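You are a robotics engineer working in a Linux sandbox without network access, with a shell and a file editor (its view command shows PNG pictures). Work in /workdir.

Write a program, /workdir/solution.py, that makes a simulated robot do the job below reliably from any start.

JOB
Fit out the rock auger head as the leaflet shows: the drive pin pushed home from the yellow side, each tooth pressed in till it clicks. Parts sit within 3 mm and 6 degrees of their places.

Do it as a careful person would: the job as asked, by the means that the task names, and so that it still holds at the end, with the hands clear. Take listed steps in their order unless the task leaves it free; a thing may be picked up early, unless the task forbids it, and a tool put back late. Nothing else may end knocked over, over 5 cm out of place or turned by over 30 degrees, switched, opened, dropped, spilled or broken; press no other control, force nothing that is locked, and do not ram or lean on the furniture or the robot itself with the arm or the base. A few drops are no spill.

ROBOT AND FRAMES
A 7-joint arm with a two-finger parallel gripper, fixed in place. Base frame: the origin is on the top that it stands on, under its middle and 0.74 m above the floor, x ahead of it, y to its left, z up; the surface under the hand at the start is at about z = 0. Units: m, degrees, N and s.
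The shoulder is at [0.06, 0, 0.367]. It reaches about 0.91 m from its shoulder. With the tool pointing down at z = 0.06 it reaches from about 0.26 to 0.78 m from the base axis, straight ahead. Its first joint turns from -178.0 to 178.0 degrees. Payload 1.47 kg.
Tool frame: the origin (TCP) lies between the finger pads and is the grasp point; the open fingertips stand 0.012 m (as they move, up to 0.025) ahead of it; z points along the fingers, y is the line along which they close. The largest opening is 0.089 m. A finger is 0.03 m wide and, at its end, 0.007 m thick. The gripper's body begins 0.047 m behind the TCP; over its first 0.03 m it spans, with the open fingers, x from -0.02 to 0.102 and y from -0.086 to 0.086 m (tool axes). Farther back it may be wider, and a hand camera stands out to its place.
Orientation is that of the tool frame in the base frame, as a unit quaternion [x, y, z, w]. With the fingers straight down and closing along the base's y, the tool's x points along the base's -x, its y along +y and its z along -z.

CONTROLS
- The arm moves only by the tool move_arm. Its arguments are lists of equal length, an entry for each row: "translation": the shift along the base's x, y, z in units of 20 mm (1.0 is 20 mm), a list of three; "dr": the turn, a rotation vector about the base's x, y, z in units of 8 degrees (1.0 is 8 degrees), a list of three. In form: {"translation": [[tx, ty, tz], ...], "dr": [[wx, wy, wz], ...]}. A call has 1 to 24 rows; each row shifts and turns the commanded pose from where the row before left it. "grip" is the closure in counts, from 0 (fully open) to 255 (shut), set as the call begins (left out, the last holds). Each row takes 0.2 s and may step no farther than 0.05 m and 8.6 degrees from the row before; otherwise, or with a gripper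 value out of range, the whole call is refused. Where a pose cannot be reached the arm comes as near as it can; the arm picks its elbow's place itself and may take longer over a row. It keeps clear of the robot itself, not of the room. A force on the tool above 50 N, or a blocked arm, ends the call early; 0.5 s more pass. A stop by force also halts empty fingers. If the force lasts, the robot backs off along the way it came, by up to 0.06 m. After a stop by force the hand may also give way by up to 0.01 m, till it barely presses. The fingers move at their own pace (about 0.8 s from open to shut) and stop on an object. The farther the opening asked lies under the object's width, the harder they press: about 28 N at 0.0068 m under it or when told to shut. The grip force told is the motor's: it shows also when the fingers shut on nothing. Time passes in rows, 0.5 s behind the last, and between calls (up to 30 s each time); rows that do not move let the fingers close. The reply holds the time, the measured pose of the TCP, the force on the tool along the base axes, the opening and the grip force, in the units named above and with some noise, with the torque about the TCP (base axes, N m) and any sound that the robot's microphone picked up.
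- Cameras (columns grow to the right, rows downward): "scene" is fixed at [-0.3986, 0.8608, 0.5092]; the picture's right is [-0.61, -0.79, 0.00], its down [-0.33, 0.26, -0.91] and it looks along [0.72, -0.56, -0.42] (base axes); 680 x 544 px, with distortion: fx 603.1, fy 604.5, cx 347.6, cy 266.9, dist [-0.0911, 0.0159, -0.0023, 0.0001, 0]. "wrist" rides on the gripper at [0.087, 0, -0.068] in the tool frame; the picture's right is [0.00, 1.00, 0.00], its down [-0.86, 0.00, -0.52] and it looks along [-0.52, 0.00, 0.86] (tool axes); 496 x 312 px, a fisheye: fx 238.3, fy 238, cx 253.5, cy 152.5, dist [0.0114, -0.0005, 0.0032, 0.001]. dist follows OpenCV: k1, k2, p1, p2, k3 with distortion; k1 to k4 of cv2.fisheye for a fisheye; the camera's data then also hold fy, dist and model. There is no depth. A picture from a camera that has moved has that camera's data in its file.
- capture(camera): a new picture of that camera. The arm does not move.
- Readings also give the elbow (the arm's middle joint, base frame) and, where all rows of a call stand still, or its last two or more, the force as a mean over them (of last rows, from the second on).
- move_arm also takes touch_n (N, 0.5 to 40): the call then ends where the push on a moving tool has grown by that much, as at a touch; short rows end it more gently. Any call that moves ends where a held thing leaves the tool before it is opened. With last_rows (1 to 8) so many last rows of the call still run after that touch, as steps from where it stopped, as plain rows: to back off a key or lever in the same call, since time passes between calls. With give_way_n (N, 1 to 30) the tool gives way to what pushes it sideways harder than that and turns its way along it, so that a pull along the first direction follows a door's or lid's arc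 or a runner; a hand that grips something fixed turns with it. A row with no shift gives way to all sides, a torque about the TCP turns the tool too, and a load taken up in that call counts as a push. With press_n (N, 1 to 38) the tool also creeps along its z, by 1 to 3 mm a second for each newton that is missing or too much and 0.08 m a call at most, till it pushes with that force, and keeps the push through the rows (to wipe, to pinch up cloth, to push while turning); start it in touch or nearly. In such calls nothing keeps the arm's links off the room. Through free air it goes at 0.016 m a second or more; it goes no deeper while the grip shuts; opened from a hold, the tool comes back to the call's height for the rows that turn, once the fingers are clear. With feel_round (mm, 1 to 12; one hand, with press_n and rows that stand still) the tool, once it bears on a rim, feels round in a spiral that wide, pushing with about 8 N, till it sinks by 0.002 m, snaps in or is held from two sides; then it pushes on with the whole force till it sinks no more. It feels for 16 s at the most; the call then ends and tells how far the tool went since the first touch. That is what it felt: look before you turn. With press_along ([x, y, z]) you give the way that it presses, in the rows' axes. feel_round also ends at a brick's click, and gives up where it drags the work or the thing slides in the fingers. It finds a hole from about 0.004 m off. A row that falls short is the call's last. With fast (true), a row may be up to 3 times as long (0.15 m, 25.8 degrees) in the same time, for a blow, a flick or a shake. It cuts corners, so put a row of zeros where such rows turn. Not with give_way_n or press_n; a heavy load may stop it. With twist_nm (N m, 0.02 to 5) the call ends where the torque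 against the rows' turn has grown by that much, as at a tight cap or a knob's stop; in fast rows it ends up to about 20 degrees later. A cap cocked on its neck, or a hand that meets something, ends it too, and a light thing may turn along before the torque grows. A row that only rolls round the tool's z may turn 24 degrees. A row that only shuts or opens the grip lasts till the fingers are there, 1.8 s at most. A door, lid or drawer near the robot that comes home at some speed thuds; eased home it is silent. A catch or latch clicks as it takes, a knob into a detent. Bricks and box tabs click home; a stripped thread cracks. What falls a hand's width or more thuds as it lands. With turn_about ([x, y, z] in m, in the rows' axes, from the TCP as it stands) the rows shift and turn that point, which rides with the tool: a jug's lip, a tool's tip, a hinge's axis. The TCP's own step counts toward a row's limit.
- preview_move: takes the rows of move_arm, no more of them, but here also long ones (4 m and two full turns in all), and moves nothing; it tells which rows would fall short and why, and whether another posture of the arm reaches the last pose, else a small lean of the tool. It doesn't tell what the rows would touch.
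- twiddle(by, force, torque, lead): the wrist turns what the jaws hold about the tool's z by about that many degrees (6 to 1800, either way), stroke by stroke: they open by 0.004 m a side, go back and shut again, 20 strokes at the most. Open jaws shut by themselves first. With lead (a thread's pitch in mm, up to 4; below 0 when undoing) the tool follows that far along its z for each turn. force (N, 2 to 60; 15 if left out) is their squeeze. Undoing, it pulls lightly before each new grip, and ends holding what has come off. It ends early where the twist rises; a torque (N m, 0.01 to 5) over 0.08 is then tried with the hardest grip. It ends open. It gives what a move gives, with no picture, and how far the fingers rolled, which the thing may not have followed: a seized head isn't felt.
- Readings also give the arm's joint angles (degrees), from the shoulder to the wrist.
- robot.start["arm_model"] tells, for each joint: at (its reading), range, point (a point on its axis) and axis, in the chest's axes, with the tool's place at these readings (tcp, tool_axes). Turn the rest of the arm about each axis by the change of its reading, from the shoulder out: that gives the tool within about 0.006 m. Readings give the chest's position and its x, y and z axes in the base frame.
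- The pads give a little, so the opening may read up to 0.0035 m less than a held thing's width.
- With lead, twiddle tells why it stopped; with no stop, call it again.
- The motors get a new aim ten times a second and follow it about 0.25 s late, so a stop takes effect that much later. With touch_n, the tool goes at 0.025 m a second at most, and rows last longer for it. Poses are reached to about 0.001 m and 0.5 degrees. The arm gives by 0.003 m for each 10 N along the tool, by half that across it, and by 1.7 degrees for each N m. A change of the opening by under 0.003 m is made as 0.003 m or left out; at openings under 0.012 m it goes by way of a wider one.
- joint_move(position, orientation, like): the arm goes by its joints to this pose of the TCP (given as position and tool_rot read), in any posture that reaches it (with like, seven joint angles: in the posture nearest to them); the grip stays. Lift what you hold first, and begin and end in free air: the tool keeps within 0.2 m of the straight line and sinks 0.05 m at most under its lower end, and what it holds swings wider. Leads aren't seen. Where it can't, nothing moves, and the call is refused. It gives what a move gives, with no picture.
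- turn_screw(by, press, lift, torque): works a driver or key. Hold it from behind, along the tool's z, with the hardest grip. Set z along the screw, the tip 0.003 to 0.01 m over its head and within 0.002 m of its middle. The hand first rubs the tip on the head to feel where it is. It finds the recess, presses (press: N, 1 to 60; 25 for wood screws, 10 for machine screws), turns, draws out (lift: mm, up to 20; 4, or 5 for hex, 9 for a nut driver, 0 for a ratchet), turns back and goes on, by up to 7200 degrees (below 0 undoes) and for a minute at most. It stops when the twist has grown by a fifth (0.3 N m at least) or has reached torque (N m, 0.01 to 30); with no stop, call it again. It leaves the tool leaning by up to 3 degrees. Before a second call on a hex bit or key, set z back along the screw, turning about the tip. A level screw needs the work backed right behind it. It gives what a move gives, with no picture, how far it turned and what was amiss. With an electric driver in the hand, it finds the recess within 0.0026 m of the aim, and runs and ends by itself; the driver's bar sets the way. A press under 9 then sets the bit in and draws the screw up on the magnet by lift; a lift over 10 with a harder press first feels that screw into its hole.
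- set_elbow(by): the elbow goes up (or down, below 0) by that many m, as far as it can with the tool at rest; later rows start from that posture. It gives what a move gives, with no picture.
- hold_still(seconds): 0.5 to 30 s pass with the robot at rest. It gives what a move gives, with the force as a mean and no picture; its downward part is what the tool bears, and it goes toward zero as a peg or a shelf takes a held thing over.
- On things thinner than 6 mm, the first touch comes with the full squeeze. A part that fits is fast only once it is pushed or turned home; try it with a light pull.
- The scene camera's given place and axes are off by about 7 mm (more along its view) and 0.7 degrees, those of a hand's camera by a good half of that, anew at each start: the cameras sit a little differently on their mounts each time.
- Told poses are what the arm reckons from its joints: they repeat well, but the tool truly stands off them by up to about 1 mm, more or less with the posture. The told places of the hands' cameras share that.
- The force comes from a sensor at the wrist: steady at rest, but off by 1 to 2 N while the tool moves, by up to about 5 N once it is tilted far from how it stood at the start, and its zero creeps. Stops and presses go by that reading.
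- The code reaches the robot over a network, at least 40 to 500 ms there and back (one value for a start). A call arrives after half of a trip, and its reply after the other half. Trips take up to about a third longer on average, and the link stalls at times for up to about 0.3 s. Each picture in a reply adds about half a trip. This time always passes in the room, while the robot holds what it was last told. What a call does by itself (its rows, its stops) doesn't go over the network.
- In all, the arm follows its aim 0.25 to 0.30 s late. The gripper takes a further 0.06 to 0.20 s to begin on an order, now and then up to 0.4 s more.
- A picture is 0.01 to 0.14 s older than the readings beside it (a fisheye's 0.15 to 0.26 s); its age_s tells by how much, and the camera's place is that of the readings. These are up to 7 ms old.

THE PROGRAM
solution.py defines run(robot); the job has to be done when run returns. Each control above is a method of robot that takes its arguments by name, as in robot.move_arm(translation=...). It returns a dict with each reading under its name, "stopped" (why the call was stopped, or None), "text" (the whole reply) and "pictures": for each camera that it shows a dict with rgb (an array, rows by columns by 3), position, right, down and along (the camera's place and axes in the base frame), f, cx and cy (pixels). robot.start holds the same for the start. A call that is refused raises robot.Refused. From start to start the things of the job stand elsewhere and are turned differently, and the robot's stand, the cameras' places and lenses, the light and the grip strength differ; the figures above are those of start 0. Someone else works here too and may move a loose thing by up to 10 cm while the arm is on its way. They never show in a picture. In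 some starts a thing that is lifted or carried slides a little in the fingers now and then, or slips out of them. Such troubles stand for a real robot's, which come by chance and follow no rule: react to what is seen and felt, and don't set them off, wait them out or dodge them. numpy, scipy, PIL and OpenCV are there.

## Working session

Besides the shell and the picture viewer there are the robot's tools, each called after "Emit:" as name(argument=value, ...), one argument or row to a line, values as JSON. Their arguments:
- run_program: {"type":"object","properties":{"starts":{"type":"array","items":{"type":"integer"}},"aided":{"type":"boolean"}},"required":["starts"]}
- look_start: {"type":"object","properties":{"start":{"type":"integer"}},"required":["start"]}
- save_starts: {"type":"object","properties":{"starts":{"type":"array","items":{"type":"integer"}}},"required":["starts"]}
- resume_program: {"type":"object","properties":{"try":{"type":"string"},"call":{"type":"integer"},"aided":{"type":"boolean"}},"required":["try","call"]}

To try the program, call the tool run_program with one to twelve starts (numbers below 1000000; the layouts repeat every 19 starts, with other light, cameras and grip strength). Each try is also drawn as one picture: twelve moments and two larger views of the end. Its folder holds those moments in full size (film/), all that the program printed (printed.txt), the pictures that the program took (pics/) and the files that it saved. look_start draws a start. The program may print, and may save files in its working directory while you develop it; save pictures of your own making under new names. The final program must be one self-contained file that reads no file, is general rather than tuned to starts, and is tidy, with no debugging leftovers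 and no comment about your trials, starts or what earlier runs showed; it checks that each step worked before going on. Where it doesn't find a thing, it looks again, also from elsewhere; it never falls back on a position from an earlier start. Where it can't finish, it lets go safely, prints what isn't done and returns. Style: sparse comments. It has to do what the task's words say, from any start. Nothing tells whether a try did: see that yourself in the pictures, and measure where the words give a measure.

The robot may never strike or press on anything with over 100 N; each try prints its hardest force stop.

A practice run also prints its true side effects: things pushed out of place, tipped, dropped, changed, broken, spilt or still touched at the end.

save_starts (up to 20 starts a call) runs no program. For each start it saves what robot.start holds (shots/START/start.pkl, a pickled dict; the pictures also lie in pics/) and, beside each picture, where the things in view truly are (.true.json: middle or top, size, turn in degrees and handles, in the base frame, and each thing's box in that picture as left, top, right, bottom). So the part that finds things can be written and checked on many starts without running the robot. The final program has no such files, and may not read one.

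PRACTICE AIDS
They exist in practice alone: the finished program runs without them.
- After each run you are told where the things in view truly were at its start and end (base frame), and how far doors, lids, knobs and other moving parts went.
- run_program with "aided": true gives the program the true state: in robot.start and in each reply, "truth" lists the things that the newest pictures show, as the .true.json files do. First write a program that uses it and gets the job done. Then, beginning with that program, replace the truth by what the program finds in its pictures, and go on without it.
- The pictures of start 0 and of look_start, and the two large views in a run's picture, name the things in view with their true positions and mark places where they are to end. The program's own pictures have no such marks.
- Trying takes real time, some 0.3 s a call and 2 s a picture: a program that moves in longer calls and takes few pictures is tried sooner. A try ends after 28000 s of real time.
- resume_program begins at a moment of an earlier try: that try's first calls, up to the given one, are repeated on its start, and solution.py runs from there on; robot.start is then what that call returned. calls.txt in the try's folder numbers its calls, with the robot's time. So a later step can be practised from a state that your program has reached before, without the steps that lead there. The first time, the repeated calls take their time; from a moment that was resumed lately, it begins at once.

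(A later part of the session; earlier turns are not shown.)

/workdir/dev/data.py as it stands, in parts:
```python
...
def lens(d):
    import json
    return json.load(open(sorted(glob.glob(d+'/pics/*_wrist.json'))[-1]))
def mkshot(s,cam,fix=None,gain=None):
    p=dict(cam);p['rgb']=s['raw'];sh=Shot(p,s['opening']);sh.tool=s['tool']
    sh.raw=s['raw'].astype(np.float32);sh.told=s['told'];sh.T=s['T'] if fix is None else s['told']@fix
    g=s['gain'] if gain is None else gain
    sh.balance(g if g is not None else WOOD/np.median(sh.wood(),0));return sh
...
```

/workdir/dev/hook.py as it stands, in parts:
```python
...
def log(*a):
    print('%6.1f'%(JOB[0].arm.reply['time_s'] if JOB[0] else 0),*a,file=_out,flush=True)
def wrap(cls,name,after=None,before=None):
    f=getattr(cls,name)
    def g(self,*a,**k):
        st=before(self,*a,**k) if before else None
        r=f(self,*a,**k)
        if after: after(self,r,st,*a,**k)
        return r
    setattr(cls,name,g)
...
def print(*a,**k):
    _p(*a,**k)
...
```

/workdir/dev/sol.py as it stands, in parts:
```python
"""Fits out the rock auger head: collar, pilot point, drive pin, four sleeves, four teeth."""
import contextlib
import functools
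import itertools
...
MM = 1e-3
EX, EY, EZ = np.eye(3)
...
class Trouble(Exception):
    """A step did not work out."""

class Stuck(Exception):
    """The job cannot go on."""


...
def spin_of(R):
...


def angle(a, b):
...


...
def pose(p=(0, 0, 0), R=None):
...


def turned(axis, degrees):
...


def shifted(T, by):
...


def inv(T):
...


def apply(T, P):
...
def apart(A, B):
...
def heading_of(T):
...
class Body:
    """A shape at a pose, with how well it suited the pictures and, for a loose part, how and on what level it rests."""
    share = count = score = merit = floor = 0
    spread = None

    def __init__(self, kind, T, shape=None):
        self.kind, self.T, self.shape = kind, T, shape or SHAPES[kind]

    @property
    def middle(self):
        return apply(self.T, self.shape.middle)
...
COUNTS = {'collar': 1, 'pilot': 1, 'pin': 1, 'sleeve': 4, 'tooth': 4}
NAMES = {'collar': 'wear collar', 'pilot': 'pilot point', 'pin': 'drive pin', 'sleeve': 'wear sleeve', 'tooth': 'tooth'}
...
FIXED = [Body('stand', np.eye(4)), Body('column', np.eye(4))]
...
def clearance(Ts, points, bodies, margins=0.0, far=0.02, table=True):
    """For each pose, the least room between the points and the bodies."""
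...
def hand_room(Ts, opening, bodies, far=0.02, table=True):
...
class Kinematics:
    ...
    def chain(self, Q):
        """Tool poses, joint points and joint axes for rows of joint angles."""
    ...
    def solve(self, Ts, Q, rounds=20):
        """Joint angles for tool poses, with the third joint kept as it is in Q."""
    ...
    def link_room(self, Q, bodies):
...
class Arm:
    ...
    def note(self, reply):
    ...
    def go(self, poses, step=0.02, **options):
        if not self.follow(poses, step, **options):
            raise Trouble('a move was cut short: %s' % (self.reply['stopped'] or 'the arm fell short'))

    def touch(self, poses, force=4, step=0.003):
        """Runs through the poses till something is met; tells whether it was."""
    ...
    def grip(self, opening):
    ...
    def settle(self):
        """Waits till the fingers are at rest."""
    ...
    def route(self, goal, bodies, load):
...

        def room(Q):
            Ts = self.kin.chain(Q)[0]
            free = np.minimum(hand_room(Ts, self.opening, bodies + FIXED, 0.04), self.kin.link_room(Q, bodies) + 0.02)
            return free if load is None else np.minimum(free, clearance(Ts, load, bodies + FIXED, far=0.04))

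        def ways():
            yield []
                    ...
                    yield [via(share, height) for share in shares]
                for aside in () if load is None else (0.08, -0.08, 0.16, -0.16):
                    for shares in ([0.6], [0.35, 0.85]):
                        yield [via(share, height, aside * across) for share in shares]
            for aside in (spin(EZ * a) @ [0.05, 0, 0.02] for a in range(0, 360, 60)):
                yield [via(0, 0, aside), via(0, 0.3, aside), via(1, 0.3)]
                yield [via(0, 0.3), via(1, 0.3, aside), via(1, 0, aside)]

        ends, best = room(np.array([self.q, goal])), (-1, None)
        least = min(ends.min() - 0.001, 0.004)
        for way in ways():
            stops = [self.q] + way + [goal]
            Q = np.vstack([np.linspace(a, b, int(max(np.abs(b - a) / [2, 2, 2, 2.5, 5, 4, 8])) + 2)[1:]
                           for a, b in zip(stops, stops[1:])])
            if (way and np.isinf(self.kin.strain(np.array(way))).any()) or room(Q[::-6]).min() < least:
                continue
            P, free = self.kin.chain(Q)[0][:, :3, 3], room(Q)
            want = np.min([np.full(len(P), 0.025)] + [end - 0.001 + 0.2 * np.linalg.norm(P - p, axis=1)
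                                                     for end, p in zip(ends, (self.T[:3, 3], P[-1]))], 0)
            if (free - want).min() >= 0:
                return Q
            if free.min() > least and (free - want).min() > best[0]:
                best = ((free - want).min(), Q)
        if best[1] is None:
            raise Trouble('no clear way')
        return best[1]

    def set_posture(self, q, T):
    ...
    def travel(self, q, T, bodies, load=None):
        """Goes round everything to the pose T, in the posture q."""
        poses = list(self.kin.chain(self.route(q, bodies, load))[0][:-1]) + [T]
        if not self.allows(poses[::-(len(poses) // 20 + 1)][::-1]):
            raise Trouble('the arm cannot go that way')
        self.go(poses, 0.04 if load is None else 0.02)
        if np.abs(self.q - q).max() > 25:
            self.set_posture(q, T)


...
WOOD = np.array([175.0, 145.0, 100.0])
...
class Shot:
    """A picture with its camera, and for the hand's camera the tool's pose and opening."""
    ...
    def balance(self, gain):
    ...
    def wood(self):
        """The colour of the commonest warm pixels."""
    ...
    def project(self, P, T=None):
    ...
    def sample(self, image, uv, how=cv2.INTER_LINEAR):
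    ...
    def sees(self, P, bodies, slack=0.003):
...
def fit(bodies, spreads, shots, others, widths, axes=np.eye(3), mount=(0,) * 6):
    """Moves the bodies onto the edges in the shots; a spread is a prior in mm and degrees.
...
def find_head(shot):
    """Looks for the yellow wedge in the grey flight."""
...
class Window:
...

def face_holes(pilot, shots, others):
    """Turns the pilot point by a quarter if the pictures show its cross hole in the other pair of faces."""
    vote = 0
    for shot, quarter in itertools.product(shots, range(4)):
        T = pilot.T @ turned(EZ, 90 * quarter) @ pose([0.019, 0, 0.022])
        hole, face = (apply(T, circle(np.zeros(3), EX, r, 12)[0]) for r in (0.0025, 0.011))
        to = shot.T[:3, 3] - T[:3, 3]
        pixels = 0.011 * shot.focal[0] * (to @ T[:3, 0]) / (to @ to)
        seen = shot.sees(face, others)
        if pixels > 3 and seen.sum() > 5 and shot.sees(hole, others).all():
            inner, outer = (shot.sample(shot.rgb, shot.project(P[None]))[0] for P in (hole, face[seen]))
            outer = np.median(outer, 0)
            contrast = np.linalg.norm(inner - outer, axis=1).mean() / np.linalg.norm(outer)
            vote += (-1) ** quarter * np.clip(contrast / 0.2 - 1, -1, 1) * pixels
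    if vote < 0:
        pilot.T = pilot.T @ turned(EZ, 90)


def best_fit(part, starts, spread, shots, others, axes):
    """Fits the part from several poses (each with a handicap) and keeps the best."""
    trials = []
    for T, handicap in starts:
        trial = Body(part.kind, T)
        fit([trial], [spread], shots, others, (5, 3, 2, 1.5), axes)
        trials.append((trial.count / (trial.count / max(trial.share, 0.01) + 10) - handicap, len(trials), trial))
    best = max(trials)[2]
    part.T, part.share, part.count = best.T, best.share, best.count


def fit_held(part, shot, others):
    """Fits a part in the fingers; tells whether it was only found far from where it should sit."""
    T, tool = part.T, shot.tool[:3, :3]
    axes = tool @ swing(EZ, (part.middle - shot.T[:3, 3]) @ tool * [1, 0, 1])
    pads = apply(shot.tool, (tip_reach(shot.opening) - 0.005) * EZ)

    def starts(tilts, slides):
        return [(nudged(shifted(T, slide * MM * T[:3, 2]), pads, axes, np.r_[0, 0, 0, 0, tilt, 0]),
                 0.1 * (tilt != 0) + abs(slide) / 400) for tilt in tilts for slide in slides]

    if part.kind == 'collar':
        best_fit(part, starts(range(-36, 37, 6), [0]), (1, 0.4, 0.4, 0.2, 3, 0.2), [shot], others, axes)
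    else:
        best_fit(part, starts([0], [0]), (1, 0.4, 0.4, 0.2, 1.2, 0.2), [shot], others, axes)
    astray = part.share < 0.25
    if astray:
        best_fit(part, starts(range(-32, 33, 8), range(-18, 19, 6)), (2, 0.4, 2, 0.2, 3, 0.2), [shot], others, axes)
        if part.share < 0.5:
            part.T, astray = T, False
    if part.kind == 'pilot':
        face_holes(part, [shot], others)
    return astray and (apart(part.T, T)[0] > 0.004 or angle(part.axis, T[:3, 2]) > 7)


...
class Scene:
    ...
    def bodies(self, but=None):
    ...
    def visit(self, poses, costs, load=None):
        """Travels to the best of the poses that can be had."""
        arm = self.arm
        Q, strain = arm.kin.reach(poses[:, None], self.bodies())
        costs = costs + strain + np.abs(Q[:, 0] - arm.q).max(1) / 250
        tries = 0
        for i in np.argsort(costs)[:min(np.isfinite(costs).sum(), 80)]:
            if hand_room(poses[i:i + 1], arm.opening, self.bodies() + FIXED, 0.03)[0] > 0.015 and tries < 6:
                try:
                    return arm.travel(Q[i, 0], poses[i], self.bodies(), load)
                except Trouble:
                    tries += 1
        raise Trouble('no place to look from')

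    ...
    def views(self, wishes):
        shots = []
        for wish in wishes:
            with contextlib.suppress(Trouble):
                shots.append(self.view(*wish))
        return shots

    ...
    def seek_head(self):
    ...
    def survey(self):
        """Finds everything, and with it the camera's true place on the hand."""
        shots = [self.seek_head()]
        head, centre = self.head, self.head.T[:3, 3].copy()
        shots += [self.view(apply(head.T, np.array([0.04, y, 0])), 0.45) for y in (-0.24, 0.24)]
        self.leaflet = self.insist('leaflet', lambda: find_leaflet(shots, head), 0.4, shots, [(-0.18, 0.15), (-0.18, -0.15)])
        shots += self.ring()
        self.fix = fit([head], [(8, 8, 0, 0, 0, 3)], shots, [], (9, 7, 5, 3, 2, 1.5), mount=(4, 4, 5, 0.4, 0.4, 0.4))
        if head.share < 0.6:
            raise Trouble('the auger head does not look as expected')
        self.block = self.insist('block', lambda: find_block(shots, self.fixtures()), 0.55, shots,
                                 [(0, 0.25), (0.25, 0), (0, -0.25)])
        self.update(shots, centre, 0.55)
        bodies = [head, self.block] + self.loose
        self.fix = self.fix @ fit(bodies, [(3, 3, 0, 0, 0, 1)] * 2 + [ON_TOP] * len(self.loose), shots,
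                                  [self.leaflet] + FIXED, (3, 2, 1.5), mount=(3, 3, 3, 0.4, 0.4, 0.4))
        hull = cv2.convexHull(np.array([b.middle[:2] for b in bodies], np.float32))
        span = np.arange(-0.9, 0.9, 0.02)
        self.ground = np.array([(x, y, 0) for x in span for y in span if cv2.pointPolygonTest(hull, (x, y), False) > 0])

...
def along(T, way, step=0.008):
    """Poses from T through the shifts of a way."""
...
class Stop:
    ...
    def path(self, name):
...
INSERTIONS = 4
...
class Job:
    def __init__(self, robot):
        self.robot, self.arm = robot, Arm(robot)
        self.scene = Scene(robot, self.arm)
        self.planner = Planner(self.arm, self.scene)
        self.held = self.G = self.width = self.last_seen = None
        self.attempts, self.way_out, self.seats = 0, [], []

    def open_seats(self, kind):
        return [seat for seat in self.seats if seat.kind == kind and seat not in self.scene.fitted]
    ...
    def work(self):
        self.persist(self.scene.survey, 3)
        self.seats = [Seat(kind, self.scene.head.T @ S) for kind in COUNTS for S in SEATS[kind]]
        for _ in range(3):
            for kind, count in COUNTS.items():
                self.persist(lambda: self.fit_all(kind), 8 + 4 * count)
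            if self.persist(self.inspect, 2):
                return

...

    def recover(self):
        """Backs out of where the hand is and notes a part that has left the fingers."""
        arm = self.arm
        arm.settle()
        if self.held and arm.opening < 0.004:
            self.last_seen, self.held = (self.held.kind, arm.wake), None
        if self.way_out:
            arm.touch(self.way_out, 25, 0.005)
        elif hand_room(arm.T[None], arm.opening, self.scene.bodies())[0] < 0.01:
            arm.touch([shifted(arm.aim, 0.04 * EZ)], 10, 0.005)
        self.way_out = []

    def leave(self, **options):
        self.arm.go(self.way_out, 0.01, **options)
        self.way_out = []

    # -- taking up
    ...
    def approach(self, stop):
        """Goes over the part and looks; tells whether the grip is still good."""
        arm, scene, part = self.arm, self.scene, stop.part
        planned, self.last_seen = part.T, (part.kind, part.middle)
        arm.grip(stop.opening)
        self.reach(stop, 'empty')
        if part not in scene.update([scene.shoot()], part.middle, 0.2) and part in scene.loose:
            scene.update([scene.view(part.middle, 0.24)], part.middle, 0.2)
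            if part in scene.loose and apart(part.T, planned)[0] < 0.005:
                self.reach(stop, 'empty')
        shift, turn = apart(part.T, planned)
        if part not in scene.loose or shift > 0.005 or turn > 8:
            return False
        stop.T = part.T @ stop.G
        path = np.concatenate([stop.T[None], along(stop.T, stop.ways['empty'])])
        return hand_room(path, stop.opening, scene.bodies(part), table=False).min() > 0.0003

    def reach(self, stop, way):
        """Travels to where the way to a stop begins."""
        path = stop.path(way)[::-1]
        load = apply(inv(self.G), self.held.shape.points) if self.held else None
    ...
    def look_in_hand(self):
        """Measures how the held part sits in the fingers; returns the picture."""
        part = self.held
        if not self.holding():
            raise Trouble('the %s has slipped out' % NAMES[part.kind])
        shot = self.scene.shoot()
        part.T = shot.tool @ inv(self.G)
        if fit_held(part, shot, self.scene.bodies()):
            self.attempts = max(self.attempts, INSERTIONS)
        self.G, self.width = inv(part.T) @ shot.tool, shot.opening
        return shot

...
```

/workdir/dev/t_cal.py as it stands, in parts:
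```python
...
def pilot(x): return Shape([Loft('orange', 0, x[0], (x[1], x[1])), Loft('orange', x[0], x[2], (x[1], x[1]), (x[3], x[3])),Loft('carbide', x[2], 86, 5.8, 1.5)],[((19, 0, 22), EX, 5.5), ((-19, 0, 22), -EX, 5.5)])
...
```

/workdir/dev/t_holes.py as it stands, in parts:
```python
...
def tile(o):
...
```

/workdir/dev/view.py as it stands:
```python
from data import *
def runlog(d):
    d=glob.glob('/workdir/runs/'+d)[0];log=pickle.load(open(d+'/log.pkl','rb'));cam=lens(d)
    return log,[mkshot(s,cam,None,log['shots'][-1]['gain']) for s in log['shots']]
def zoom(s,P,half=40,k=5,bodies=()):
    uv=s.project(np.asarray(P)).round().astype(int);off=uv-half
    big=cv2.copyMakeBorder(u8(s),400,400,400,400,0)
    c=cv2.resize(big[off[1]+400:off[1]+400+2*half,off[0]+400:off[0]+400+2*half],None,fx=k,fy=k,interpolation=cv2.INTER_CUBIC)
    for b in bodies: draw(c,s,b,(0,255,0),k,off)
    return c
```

View /workdir/tmp/a.png

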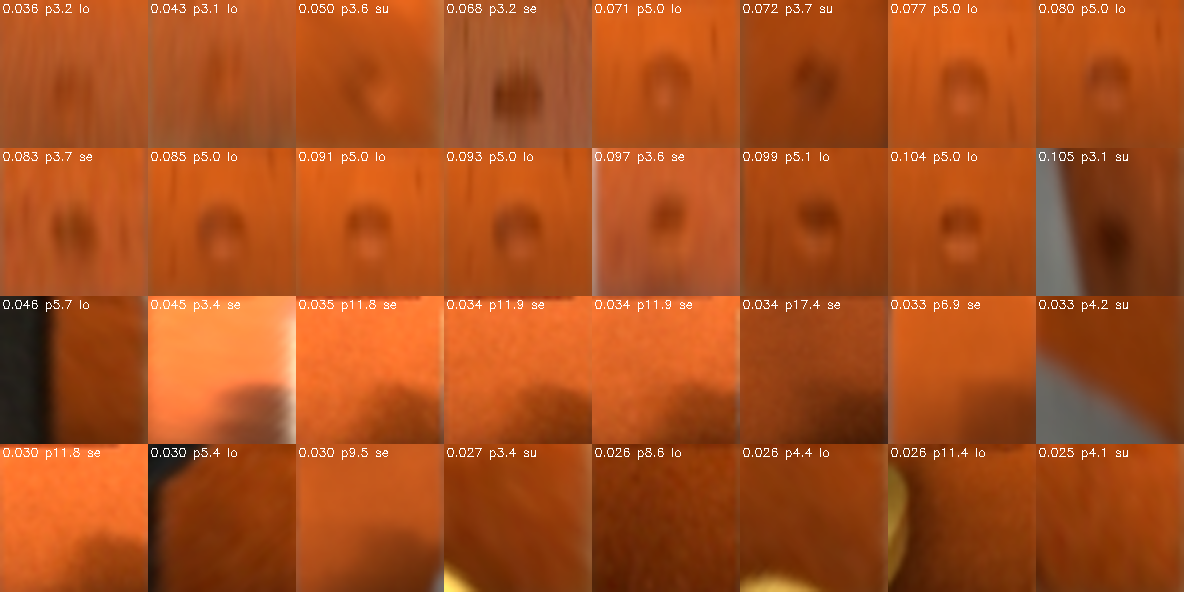

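```bash
cd /workdir; ls runs/018_start1015/pics | grep wrist.png | sed 's/_wrist.png//' | tr '\n' ' '; python - <<'E'
import cv2,numpy as np,glob
F=sorted(glob.glob('runs/018_start1015/pics/*_wrist.png'),key=lambda f:int(f.split('/')[-1].split('_')[0]))
T=[]
for f in F[1:8]+F[21:56]:
    im=cv2.resize(cv2.imread(f),(248,156),interpolation=cv2.INTER_AREA);cv2.putText(im,f.split('/')[-1][:4],(3,14),0,0.5,(0,255,0),2);T.append(im)
cv2.imwrite('tmp/a.png',np.vstack([np.hstack(T[i:i+6]) for i in range(0,42,6)]))
E
```

```text
000 003 007 012 016 019 023 027 032 036 040 043 047 051 056 064 071 078 087 094 106 114 121 128 134 140 148 156 163 169 174 185 193 208 215 220 226 233 242 253 259 265 271 279 285 297 303 309 314 320 326 332 337 342 347 353 364 370 375 380 389 396 406 412 418 428 434 440 445 450 455 461 466 472 481 488 500 505 512 517 525 531 537 542 551 558 566 573 580 587 595 602 609 616 624 631 638 645 652 660 667 673 678 687 692 698 703 708 718 725 732 736 739 745 757 767 778 785 790 793 797 
```

View /workdir/tmp/a.png

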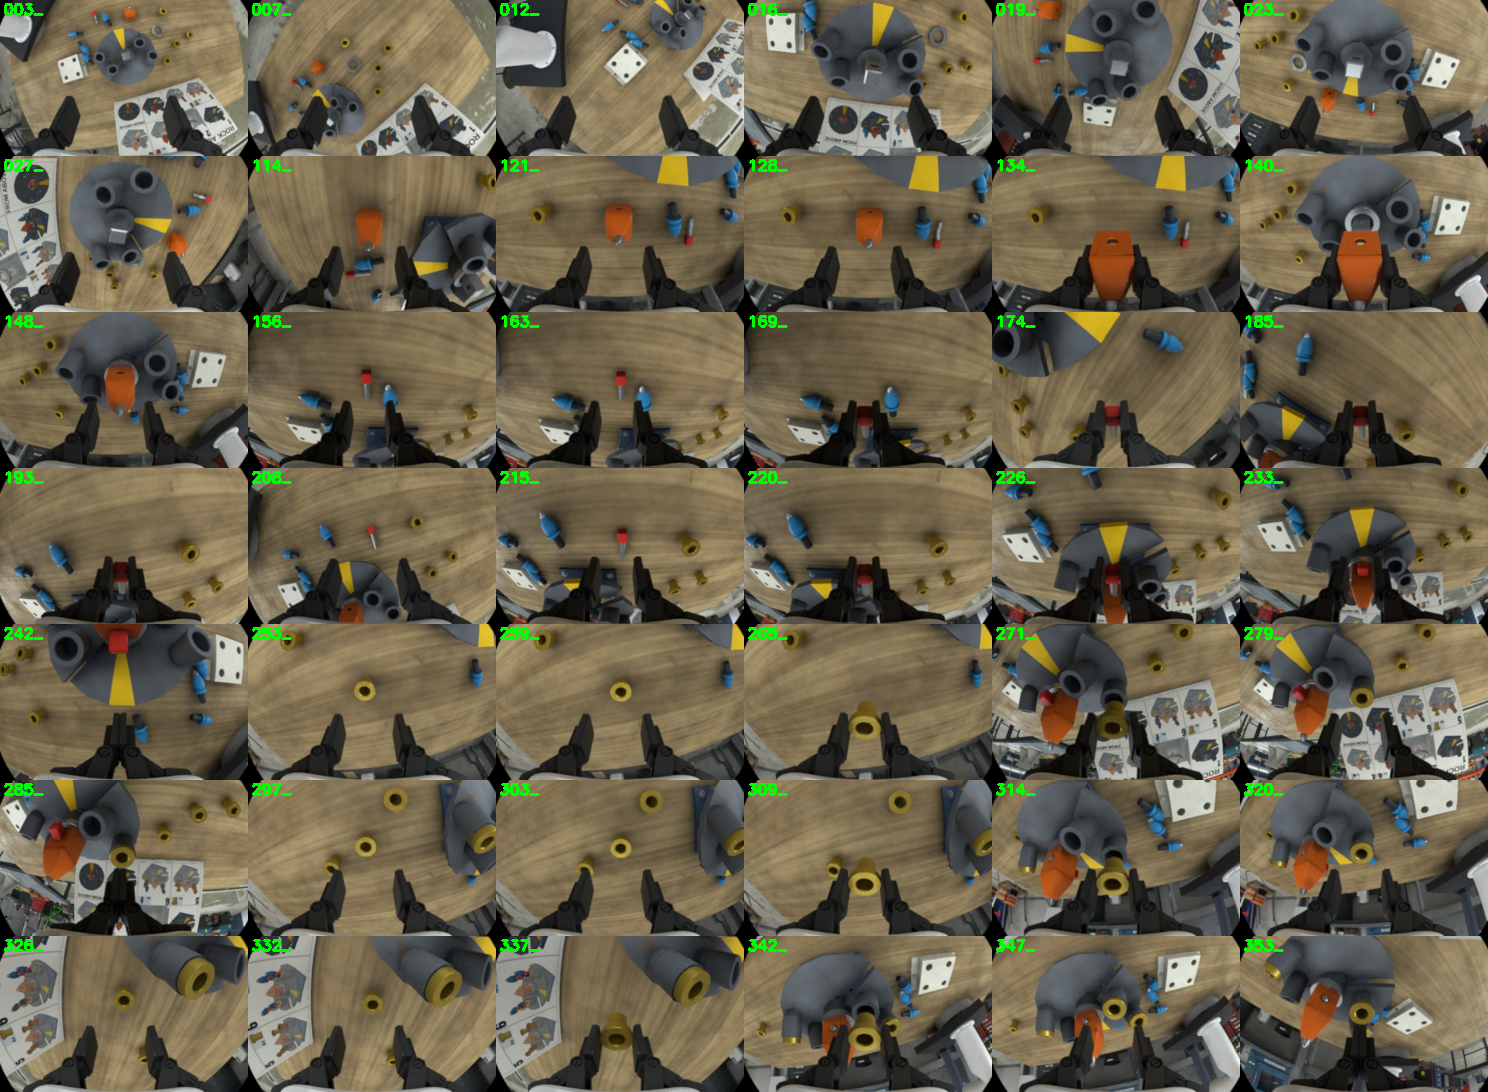

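```bash
cd /workdir/dev; cat run_survey.py | head -40; cat > t_surv.py <<'E'
from view import *
import json,os,sol
from multiprocessing import Pool
def load(d):
    F=sorted(glob.glob(d+'/pics/*_wrist.png'),key=lambda f:int(f.split('/')[-1].split('_')[0]))
    S=[]
    for f in F[1:15]:
        p=json.load(open(f[:-4]+'.json'));p['rgb']=cv2.imread(f)[...,::-1]
        sh=Shot(p,0.0888);sh.tool=sh.T@inv(MOUNT);S.append(sh)
    return S
R=np.array([[0,1,0],[-.857,0,-.515],[-.515,0,.857]]).T
MOUNT=pose([0.087,0,-0.068],Rotation.from_matrix(R).as_matrix())
def one(d,k=0):
    S=load(d)[k:k+7];sh=S[0];sh.balance(WOOD/np.median(sh.wood(),0))
    score,T=find_head(sh);head=Body('head',T)
    X=apply(T,np.array(list(itertools.product(range(5,25),range(-25,25),[0])))/100);seen=sh.sees(X,[head])
    gain=WOOD/np.median(sh.sample(sh.raw,sh.project(X[None,seen]))[0],0)
    for s in S: s.balance(gain)
    out=[]
    for widths in ((9,7,5,3,2,1.5),(5,3,2,1.5)):
        fix=fit([head],[(8,8,0,0,0,3)],S,[],widths,mount=(4,4,5,.4,.4,.4))
        out.append('%.2f %d %s %s'%(head.share,head.count,np.round(fix[:3,3]*1e3,1),np.round(spin_of(fix[:3,:3]),1)))
    return os.path.basename(d),round(float(score),2),out
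if __name__=='__main__':
    with Pool(2) as p:
        for r in p.map(one,sorted(glob.glob('/workdir/runs/01[6-9]_*'))): print(*r)
    print(one('/workdir/runs/018_start1015',7))
E
time python t_surv.py
```

```text
_travel=Arm.travel
def _t(self,q,T,b,load=None):
    t=self.reply['time_s']
    try: _travel(self,q,T,b,load)
    except Trouble as e: print('travel fail',e,q,self.reply['text'][-150:]); raise

Arm.travel=_t
def run(robot):
    arm=Arm(robot);sc=Scene(robot,arm)
    try:
        first=sc.seek_head()
        for y in(-0.24,0.24): sc.view(apply(sc.head.T,np.array([0.04,y,0])),0.45)
        sc.calibrate(first)
        print('head',sc.head.T[:3,3]*1e3,spin_of(sc.head.T[:3,:3])[2],'fix',sc.fix[:3,3]*1e3,spin_of(sc.fix[:3,:3]))
    finally: dump(head=sc.head.T,fix=sc.fix)
016_start12 0.98 ['0.92 2226 [-1.1  0.8 -6.2] [ 0.3 -0.1 -0.2]', '0.92 2230 [-0.  0.  0.] [ 0.  0. -0.]']
016_start13 0.99 ['0.94 2066 [ 0.9 -2.3 11.6] [-0.6  0.1  0.4]', '0.94 2063 [-0. -0.  0.] [-0.  0.  0.]']
016_start14 0.97 ['0.93 2246 [-0.6 -4.2  2.4] [0.  0.3 0.1]', '0.93 2247 [-0. -0.  0.] [-0.  0.  0.]']
016_start15 0.98 ['0.95 2322 [-0.7 -0.5 -4.1] [ 0.1 -0.1 -0.2]', '0.95 2322 [ 0.  0. -0.] [ 0. -0. -0.]']
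016_start16 0.98 ['0.93 2127 [-6.8  0.6 -8.4] [ 0.1 -0.1  0.1]', '0.93 2125 [-0.  0. -0.] [0. 0. 0.]']
016_start17 0.98 ['0.94 1900 [-1.3  4.7 -2.1] [-0.1  0.2  0. ]', '0.94 1899 [-0. -0. -0.] [-0.  0.  0.]']
016_start18 0.99 ['0.94 2267 [ 2.9  1.2 -1.9] [0.2 0.1 0.2]', '0.94 2268 [ 0.  0. -0.] [ 0. -0.  0.]']
017_start190 0.98 ['0.92 2020 [-2.9  2.1  1.5] [-0.2  0.3  0.3]', '0.91 2012 [-0. -0.  0.] [-0.  0.  0.]']
017_start210 0.98 ['0.93 2229 [-1.6 -0.6 12.9] [0.1 0.1 0.2]', '0.93 2224 [-0. -0.  0.] [-0.  0.  0.]']
017_start230 0.96 ['0.93 2286 [-1.5 -3.9 -7. ] [ 0.3  0.2 -0.3]', '0.93 2287 [-0.  0. -0.] [ 0.  0. -0.]']
017_start250 0.99 ['0.94 2120 [ 1.2  2.4 -2.6] [-0.2  0.1  0.3]', '0.94 2125 [-0. -0.  0.] [-0.  0.  0.]']
017_start270 0.99 ['0.94 2012 [1.6 0.3 1.7] [-0.4  0.5  0. ]', '0.94 2016 [-0. -0.  0.] [-0.  0. -0.]']
017_start290 0.98 ['0.94 2248 [ 5.2  2.  -3. ] [-0.1 -0.   0. ]', '0.94 2247 [ 0. -0.  0.] [ 0. -0. -0.]']
017_start310 0.98 ['0.94 2301 [ 1.4 -3.7 -1.1] [-0.5  0.1 -0.5]', '0.94 2305 [-0. -0.  0.] [-0.  0. -0.]']
017_start330 0.98 ['0.92 2268 [ 3.6  0.3 -3.8] [ 0.2 -0.1 -0.1]', '0.92 2269 [ 0.  0. -0.] [ 0. -0. -0.]']
017_start350 0.99 ['0.95 2103 [-1.7 -1.9 -2.1] [-0.3  0.3  0.1]', '0.95 2102 [-0. -0. -0.] [-0.  0. -0.]']
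017_start370 0.99 ['0.92 2126 [-1.3  1.3 -5.1] [-0.   0.1 -0.2]', '0.92 2126 [-0. -0. -0.] [-0.  0. -0.]']
017_start390 0.98 ['0.94 2129 [-3.8 -0.7 -5.2] [-0.1 -0.1  0.2]', '0.94 2128 [ 0. -0.  0.] [-0. -0.  0.]']
017_start410 0.98 ['0.93 2179 [-0.7 -1.   0.7] [-0.1  0.7  0.2]', '0.93 2178 [-0. -0. -0.] [-0.  0.  0.]']
018_start1012 0.96 ['0.92 2237 [  1.1   2.2 -10.3] [0.3 0.4 0.1]', '0.92 2235 [-0.  0. -0.] [ 0.  0. -0.]']
018_start1013 0.98 ['0.92 2246 [ 2.3  0.2 -1.3] [ 0.   0.3 -0.2]', '0.92 2245 [-0. -0. -0.] [-0.  0.  0.]']
018_start1014 0.98 ['0.93 2278 [ 0.6  2.1 -4.6] [-0.2 -0.   0. ]', '0.93 2278 [ 0.  0. -0.] [ 0. -0. -0.]']
018_start1015 0.99 ['0.69 1555 [ 5.2  2.4 -1. ] [0.1 0.6 0.4]', '0.92 2093 [0.4 0.6 0.1] [0.1 0.  0. ]']
018_start1016 0.98 ['0.94 2057 [-2.2 -0.1 -6.2] [0.2 0.4 0.4]', '0.94 2057 [-0. -0. -0.] [-0.  0.  0.]']
018_start1017 0.98 ['0.93 2108 [3.1 1.  4.3] [-0.4  0.4 -0.1]', '0.93 2108 [-0. -0. -0.] [-0.  0.  0.]']
018_start1018 0.99 ['0.95 2148 [ 2.8 -0.2  0.6] [-0.2  0.4  0.3]', '0.95 2146 [-0. -0.  0.] [-0.  0.  0.]']
018_start1019 0.98 ['0.93 2006 [ 3.6 -0.4  5.2] [-0.   0.3 -0. ]', '0.93 2010 [-0. -0.  0.] [-0.  0.  0.]']
018_start1020 0.99 ['0.92 2039 [ 0.8 -0.  -4.2] [-0.3  0.3 -0.5]', '0.92 2038 [ 0. -0.  0.] [-0. -0. -0.]']
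018_start1021 0.99 ['0.93 2230 [-0.5  1.6 -2.7] [-0.5 -0.1  0.2]', '0.93 2231 [-0. -0. -0.] [-0.  0.  0.]']
018_start1022 0.98 ['0.93 2172 [-3.7 -0.3 -0.8] [-0.3  0.1  0.4]', '0.93 2172 [-0. -0.  0.] [-0.  0.  0.]']
018_start1023 0.99 ['0.94 2232 [ 0.3 -0.7  8.3] [ 0.1 -0.   0.4]', '0.94 2236 [ 0. -0.  0.] [-0.  0.  0.]']
019_start1014 0.98 ['0.93 2294 [ 0.7  2.2 -4.5] [-0.1 -0.   0.1]', '0.93 2292 [ 0.  0. -0.] [ 0. -0.  0.]']
019_start1015 0.99 ['0.71 1600 [ 5.1  2.4 -1. ] [0.1 0.6 0.4]', '0.91 2066 [0.3 0.5 0.1] [0.1 0.  0. ]']
019_start1020 0.99 ['0.93 2030 [ 1.   0.2 -4.4] [-0.3  0.2 -0.6]', '0.93 2024 [ 0. -0.  0.] [-0. -0. -0.]']
019_start1023 0.99 ['0.93 2220 [ 0.3 -0.6  8.2] [ 0.1 -0.   0.3]', '0.93 2221 [ 0. -0.  0.] [-0. -0.  0.]']
('018_start1015', 0.99, ['0.82 2038 [ 6.   2.1 -1. ] [-0.   0.5  0.3]', '0.93 2286 [0.1 0.1 0.2] [0. 0. 0.]'])
real	0m17.912s
user	0m29.897s
sys	0m1.068s
```

```bash
cd /workdir/dev; cat > t_c.py <<'E'
from t_surv import *
for d in ('018_start1015','018_start1016','017_start210'):
  for dh in (0,-4,4):
    S=load('/workdir/runs/'+d)[:7];sh=S[0];sh.balance(WOOD/np.median(sh.wood(),0))
    score,T=find_head(sh);head=Body('head',T@turned(EZ,dh))
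    X=apply(T,np.array(list(itertools.product(range(5,25),range(-25,25),[0])))/100);seen=sh.sees(X,[head])
    gain=WOOD/np.median(sh.sample(sh.raw,sh.project(X[None,seen]))[0],0)
    for s in S: s.balance(gain)
    print(d,head.T[:2,3]*1e3,'%.1f'%heading_of(head.T),end=' -> ')
    for k in range(3):
        fix=fit([head],[(8,8,0,0,0,3)],S,[],(9,7,5,3,2,1.5),mount=(4,4,5,.4,.4,.4))
        print('%.2f'%head.share,np.round(head.T[:2,3]*1e3,1),'%.1f'%heading_of(head.T),end=' | ')
    print()
E
python t_c.py; grep -n "def survey" -A22 ../src/p6_scene.py | head -5; grep -n "def set_posture\|def route\|def travel" ../src/*.py
```

```text
018_start1015 [526.  94.] 134.0 -> 0.69 [535.9  99.7] 135.0 | 0.92 [536.5  99.8] 135.0 | 0.92 [536.5  99.8] 135.0 | 
018_start1015 [526.  94.] 130.0 -> 0.92 [536.5  99.8] 135.0 | 0.92 [536.5  99.8] 135.0 | 0.92 [536.5  99.8] 135.0 | 
018_start1015 [526.  94.] 138.0 -> 0.65 [535.7  99.6] 135.0 | 0.92 [536.5  99.8] 135.0 | 0.92 [536.5  99.8] 135.0 | 
018_start1016 [362. 347.] 180.0 -> 0.94 [359.6 350.2] -180.0 | 0.94 [359.6 350.2] -180.0 | 0.94 [359.6 350.2] -180.0 | 
018_start1016 [362. 347.] 176.0 -> 0.94 [359.6 350.2] -180.0 | 0.94 [359.6 350.2] -180.0 | 0.94 [359.6 350.2] -180.0 | 
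018_start1016 [362. 347.] -176.0 -> 0.94 [359.6 350.2] -180.0 | 0.94 [359.6 350.2] -180.0 | 0.94 [359.6 350.2] -180.0 | 
017_start210 [ 398. -359.] 90.0 -> 0.93 [ 400.2 -360.5] 89.9 | 0.93 [ 400.2 -360.5] 89.9 | 0.93 [ 400.2 -360.5] 89.9 | 
017_start210 [ 398. -359.] 86.0 -> 0.93 [ 400.2 -360.5] 89.9 | 0.93 [ 400.2 -360.5] 89.9 | 0.93 [ 400.2 -360.5] 89.9 | 
017_start210 [ 398. -359.] 94.0 -> 0.93 [ 400.2 -360.5] 89.9 | 0.93 [ 400.2 -360.5] 89.9 | 0.93 [ 400.2 -360.5] 89.9 | 
96:    def survey(self):
97-        """Finds everything, and with it the camera's true place on the hand."""
98-        shots = [self.seek_head()]
99-        head, centre = self.head, self.head.T[:3, 3].copy()
100-        shots += [self.view(apply(head.T, np.array([0.04, y, 0])), 0.45) for y in (-0.24, 0.24)]
../src/p3_arm.py:247:    def route(self, goal, bodies, load):
../src/p3_arm.py:294:    def set_posture(self, q, T):
../src/p3_arm.py:302:    def travel(self, q, T, bodies, load=None):
```

```bash
cd /workdir; cp -r src tmp/src_v4b; grep -h STOPPED runs/*/log.txt | sed 's/^ *[0-9.]* *STOPPED //; s/\[.*//; s/row [0-9]*/row N/; s/[0-9.]* N/X N/g' | cut -c1-110 | sort | uniq -c | sort -rn | head; python - <<'E'
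import re
def sub(f,a,b):
    s=open('src/'+f).read();assert s.count(a)==1,(f,a,s.count(a));open('src/'+f,'w').write(s.replace(a,b))
sub('p1_geometry.py','import contextlib\n','import collections\nimport contextlib\n')
sub('p1_geometry.py','''class Stuck(Exception):''','''class NoWay(Trouble):
    """A pose cannot be had."""


class Stuck(Exception):''')
# arm
sub('p3_arm.py','''            raise Trouble('a move was cut short: %s' % (self.reply['stopped'] or 'the arm fell short'))
''','''            if self.reply['stopped']:
                raise Trouble('a move was cut short: ' + self.reply['stopped'])
            raise NoWay('the arm fell short')
''')
sub('p3_arm.py','''    def route(self, goal, bodies, load):
''','''    def room(self, Q, bodies, load):
        """For rows of joint angles, the least room round the hand, its load and the arm."""
        Ts = self.kin.chain(Q)[0]
        free = np.minimum(hand_room(Ts, self.opening, bodies + FIXED, 0.04), self.kin.link_room(Q, bodies) + 0.02)
        return free if load is None else np.minimum(free, clearance(Ts, load, bodies + FIXED, far=0.04))

    def route(self, goal, bodies, load):
''')
sub('p3_arm.py','''        def room(Q):
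            Ts = self.kin.chain(Q)[0]
            free = np.minimum(hand_room(Ts, self.opening, bodies + FIXED, 0.04), self.kin.link_room(Q, bodies) + 0.02)
            return free if load is None else np.minimum(free, clearance(Ts, load, bodies + FIXED, far=0.04))

''','')
sub('p3_arm.py','''        ends, best = room(''','''        room = functools.partial(self.room, bodies=bodies, load=load)
        ends, best = room(''')
sub('p3_arm.py',"raise Trouble('no clear way')","raise NoWay('no clear way')")
sub('p3_arm.py',"raise Trouble('the arm cannot go that way')","raise NoWay('the arm cannot go that way')")
s=open('src/p3_arm.py').read()
a=s.index('    def set_posture');b=s.index('    def travel')
s=s[:a]+'''    def set_posture(self, q, T, bodies, load):
        """Changes the posture at the pose T. The tool swerves in a move by joints, so the steps are small and checked."""
        count = int(np.abs(q - self.q).max() / 18) + 2
        stops, solved = self.kin.solve(np.tile(T, (count, 1, 1)), np.linspace(self.q, q, count))
        if not solved.all() or np.abs(np.diff(stops, axis=0)).max() > 35:
            stops = np.array([self.q, q])
        room = self.room(np.linspace(stops[:-1], stops[1:], 48 // len(stops) + 3).reshape(-1, 7), bodies, load)
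        if room.min() < 0.75 * min(room[0], room[-1]):
            return
        with contextlib.suppress(self.robot.Refused):
            for stop in stops[1:]:
                self.note(self.robot.joint_move(position=T[:3, 3].tolist(), like=stop.tolist(),
                                                orientation=Rotation.from_matrix(T[:3, :3]).as_quat().tolist()))
                self.aim, self.arrivals = (T, 3) if apart(self.T, T)[0] < 0.003 else (self.T, 1)

'''+s[b:]
s=s.replace("self.set_posture(q, T)","self.set_posture(q, T, bodies, load)")
open('src/p3_arm.py','w').write(s)
# finding
s=open('src/p5_finding.py').read()
a=s.index('def face_holes');b=s.index('def best_fit')
s=s[:a]+'''def face_holes(pilot, shots, others):
    """Turns the pilot point by a quarter if the pictures so far show its cross hole in the other pair of faces."""
    patch = np.array([(0, y, z) for y in range(-7, 8) for z in range(-7, 8) if np.hypot(y, z) <= 7.5]) * MM
    vote = min(pilot.vote, 8)
    for shot, quarter in itertools.product(shots, range(4)):
        T = pilot.T @ turned(EZ, 90 * quarter) @ pose([0.019, 0, 0.022])
        to = shot.T[:3, 3] - T[:3, 3]
        pixels = 0.011 * shot.focal[0] * (to @ T[:3, 0]) / (to @ to)
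        if pixels > 3 and shot.sees(apply(T, 1.15 * patch), others).all():
            colours = shot.sample(shot.rgb, shot.project(apply(T, patch)[None]))[0]
            plane = patch + EX
            uneven = np.linalg.norm((colours - plane @ np.linalg.lstsq(plane, colours, rcond=None)[0]).std(0))
            vote += (-1) ** quarter * np.clip(np.log2(uneven / np.linalg.norm(colours.mean(0)) / 0.05), -1, 1) * pixels
    pilot.vote = abs(vote)
    if vote < 0:
        pilot.T = pilot.T @ turned(EZ, 90)


'''+s[b:]
open('src/p5_finding.py','w').write(s)
sub('p1_geometry.py','share = count = score = merit = floor = 0','share = count = score = merit = vote = floor = 0')
sub('p5_finding.py','''"""Fits a part in the fingers; tells whether it was only found far from where it should sit."""''','''"""Fits a part in the fingers; tells whether it is far from where it should sit."""''')
sub('p5_finding.py','''others, axes)
    else:
        best_fit(part, starts([0], [0]), (1, 0.4, 0.4, 0.2, 1.2, 0.2), [shot], others, axes)
''','''others, axes)
        return part.share < 0.62 or angle(part.axis, T[:3, 2]) > 7
    best_fit(part, starts([0], [0]), (1, 0.4, 0.4, 0.2, 1.2, 0.2), [shot], others, axes)
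''')
# scene
sub('p6_scene.py','''                except Trouble:
                    tries += 1
        raise Trouble('no place to look from')''','''                except NoWay:
                    tries += 1
        raise NoWay('no place to look from')''')
sub('p6_scene.py','with contextlib.suppress(Trouble):','with contextlib.suppress(NoWay):')
sub('p6_scene.py','''        self.fix = fit([head], [(8, 8, 0, 0, 0, 3)], shots, [], (9, 7, 5, 3, 2, 1.5), mount=(4, 4, 5, 0.4, 0.4, 0.4))
''','''        for _ in range(3):
            self.fix = self.fix @ fit([head], [(8, 8, 0, 0, 0, 3)], shots, [], (9, 7, 5, 3, 2, 1.5),
                                      mount=(4, 4, 5, 0.4, 0.4, 0.4))
''')
sub('p6_scene.py','''        shots = [self.seek_head()]
''','''        self.fix, self.block, self.loose = np.eye(4), None, []
        shots = [self.seek_head()]
''')
# job
sub('p8_job.py','''        self.attempts, self.way_out, self.seats = 0, [], []
''','''        self.attempts, self.way_out, self.seats = 0, [], []
        self.slides = collections.Counter()
''')
s=open('src/p8_job.py').read()
a=s.index('    def recover');b=s.index('    def leave')
s=s[:a]+'''    def recover(self):
        """Backs out of where the hand is, letting go of what holds it there, and notes a part that is gone."""
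        arm = self.arm
        arm.settle()
        if self.held and arm.opening < 0.004:
            self.last_seen, self.held = (self.held.kind, arm.wake), None
        if not self.way_out and hand_room(arm.T[None], arm.opening, self.scene.bodies())[0] < 0.01:
            self.way_out = [shifted(arm.aim, 0.04 * EZ)]
        if self.way_out and arm.touch(self.way_out, 20, 0.005) and arm.reply['stopped']:
            if self.held:
                self.last_seen, self.held = (self.held.kind, arm.T[:3, 3]), None
            arm.grip(arm.opening + 0.008)
            arm.touch(self.way_out, 20, 0.005)
        self.way_out = []

'''+s[b:]
open('src/p8_job.py','w').write(s)
sub('p8_job.py','''        if part not in scene.loose or shift > 0.005 or turn > 8:
            return False
        stop.T = part.T @ stop.G
        path = np.concatenate([stop.T[None], along(stop.T, stop.ways['empty'])])
        return hand_room(path, stop.opening, scene.bodies(part), table=False).min() > 0.0003
''','''        if part not in scene.loose or shift > 0.005 or turn > 8:
            return False
        stop.T = part.T @ stop.G
        path = np.concatenate([stop.T[None], along(stop.T, stop.ways['empty'])])
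        if hand_room(path, stop.opening, scene.bodies(part), table=False).min() < 0.0003:
            self.planner.failed.append(stop.T)
            return False
        return True
''')
sub('p8_job.py','''        if fit_held(part, shot, self.scene.bodies()):
            self.attempts = max(self.attempts, INSERTIONS)
        self.G, self.width = inv(part.T) @ shot.tool, shot.opening
''','''        astray = fit_held(part, shot, self.scene.bodies())
        self.G, self.width = inv(part.T) @ shot.tool, shot.opening
        if astray and self.attempts <= INSERTIONS and self.slides[part.kind] < 2 * COUNTS[part.kind]:
            self.slides[part.kind] += 1
            self.attempts = INSERTIONS
            raise Trouble('the %s sits askew in the fingers' % NAMES[part.kind])
''')
sub('p8_job.py','with contextlib.suppress(Trouble):','with contextlib.suppress(NoWay):')
E
cat >> dev/hook.py <<'E'
def _sp_b(self,q,T,bodies,load):
    Q=np.linspace(self.q,q,17);P=self.kin.chain(Q)[0][:,:3,3];d=P-P[0];r=self.room(Q,bodies,load)
    return self.q.copy(),self.reply['time_s'],d[np.linalg.norm(d,axis=1).argmax()]*1e3,r[0]*1e3,r.min()*1e3
wrap(Arm,'set_posture',lambda self,r,st,q,T,b,load: log('   POSTURE','load' if load is not None else '',np.round(q-st[0]),'left %.0f'%np.abs(self.q-q).max(),'%.1fs'%(self.reply['time_s']-st[1]),'one-step swerve',np.round(st[2]),'room %.0f->%.0f'%st[3:]),_sp_b)
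_fh=face_holes
def face_holes(p,shots,others):
    T,v=p.T,p.vote;_fh(p,shots,others);log('   holes %.1f -> %.1f'%(v,p.vote),'FLIP' if p.T is not T else '')
E
cd dev; ./mk.sh; awk 'length>125' sol.py; sed -n '/def travel/,/set_posture(q/p' sol.py
```

```text
     40 stopped in rowX N: the held thing left the tool; the commanded pose is now the measured one 
     14 stopped in rowX N: it sank and bears again, or is held from two sides; the commanded pose is now the measured 
    def travel(self, q, T, bodies, load=None):
        """Goes round everything to the pose T, in the posture q."""
        poses = list(self.kin.chain(self.route(q, bodies, load))[0][:-1]) + [T]
        if not self.allows(poses[::-(len(poses) // 20 + 1)][::-1]):
            raise NoWay('the arm cannot go that way')
        self.go(poses, 0.04 if load is None else 0.02)
        if np.abs(self.q - q).max() > 25:
            self.set_posture(q, T, bodies, load)
```

```bash
cd /workdir/dev; cat > t_holes2.py <<'E'
from view import *
import os,collections
stat=collections.defaultdict(list)
for d in sorted(glob.glob('/workdir/runs/01[3-9]_*')+glob.glob('/workdir/runs/02*')):
    if not os.path.exists(d+'/log.pkl'): continue
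    log=pickle.load(open(d+'/log.pkl','rb'));cam=lens(d);gain=log['shots'][-1]['gain']
    first=next(([Body(k,T) for k,T in s['bodies']] for s in log['shots'] if any(k=='pilot' for k,T in s['bodies'])),None)
    for i,s in enumerate(log['shots']):
        bodies=[Body(k,T) for k,T in s['bodies']];mode='loose';fix=None
        if not any(b.kind in COUNTS for b in bodies) and first: bodies=first;fix=log['fix'];mode='survey'
        P=[b for b in bodies if b.kind=='pilot']
        if 'G' in s and s['held'][0]=='pilot': P=[Body('pilot',s['tool']@inv(s['G']))];mode='hand'
        if not P: continue
        p=P[0];tr=[t for t in s['truth'] or [] if t['name']=='pilot point' and np.linalg.norm(np.array(t['centre'])-p.middle)<0.005]
        if not tr or tr[0]['tilt']>10 or (mode=='loose' and p.middle[2]>0.1): continue
        sh=mkshot(s,cam,fix,gain);q=Body('pilot',p.T);face_holes(q,[sh],[b for b in bodies if b is not p])
        right=abs(np.cos(np.radians(heading_of(q.T)-tr[0]['yaw'])))<0.5
        stat[mode].append(q.vote*(1 if right else -1))
for m,v in stat.items():
    v=np.array(v,float);print(m,len(v),'none',(v==0).sum(),'wrong',np.sort(v[v<0]),'right',np.percentile(v[v>0],[0,5,50]))
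E
python t_holes2.py
```

```text
survey 272 none 206 wrong [-0.04] right [1.98 3.03 4.62]
loose 262 none 135 wrong [-1.49 -0.67] right [2.49 3.67 5.6 ]
hand 79 none 4 wrong [] right [12.29 12.67 14.57]
```

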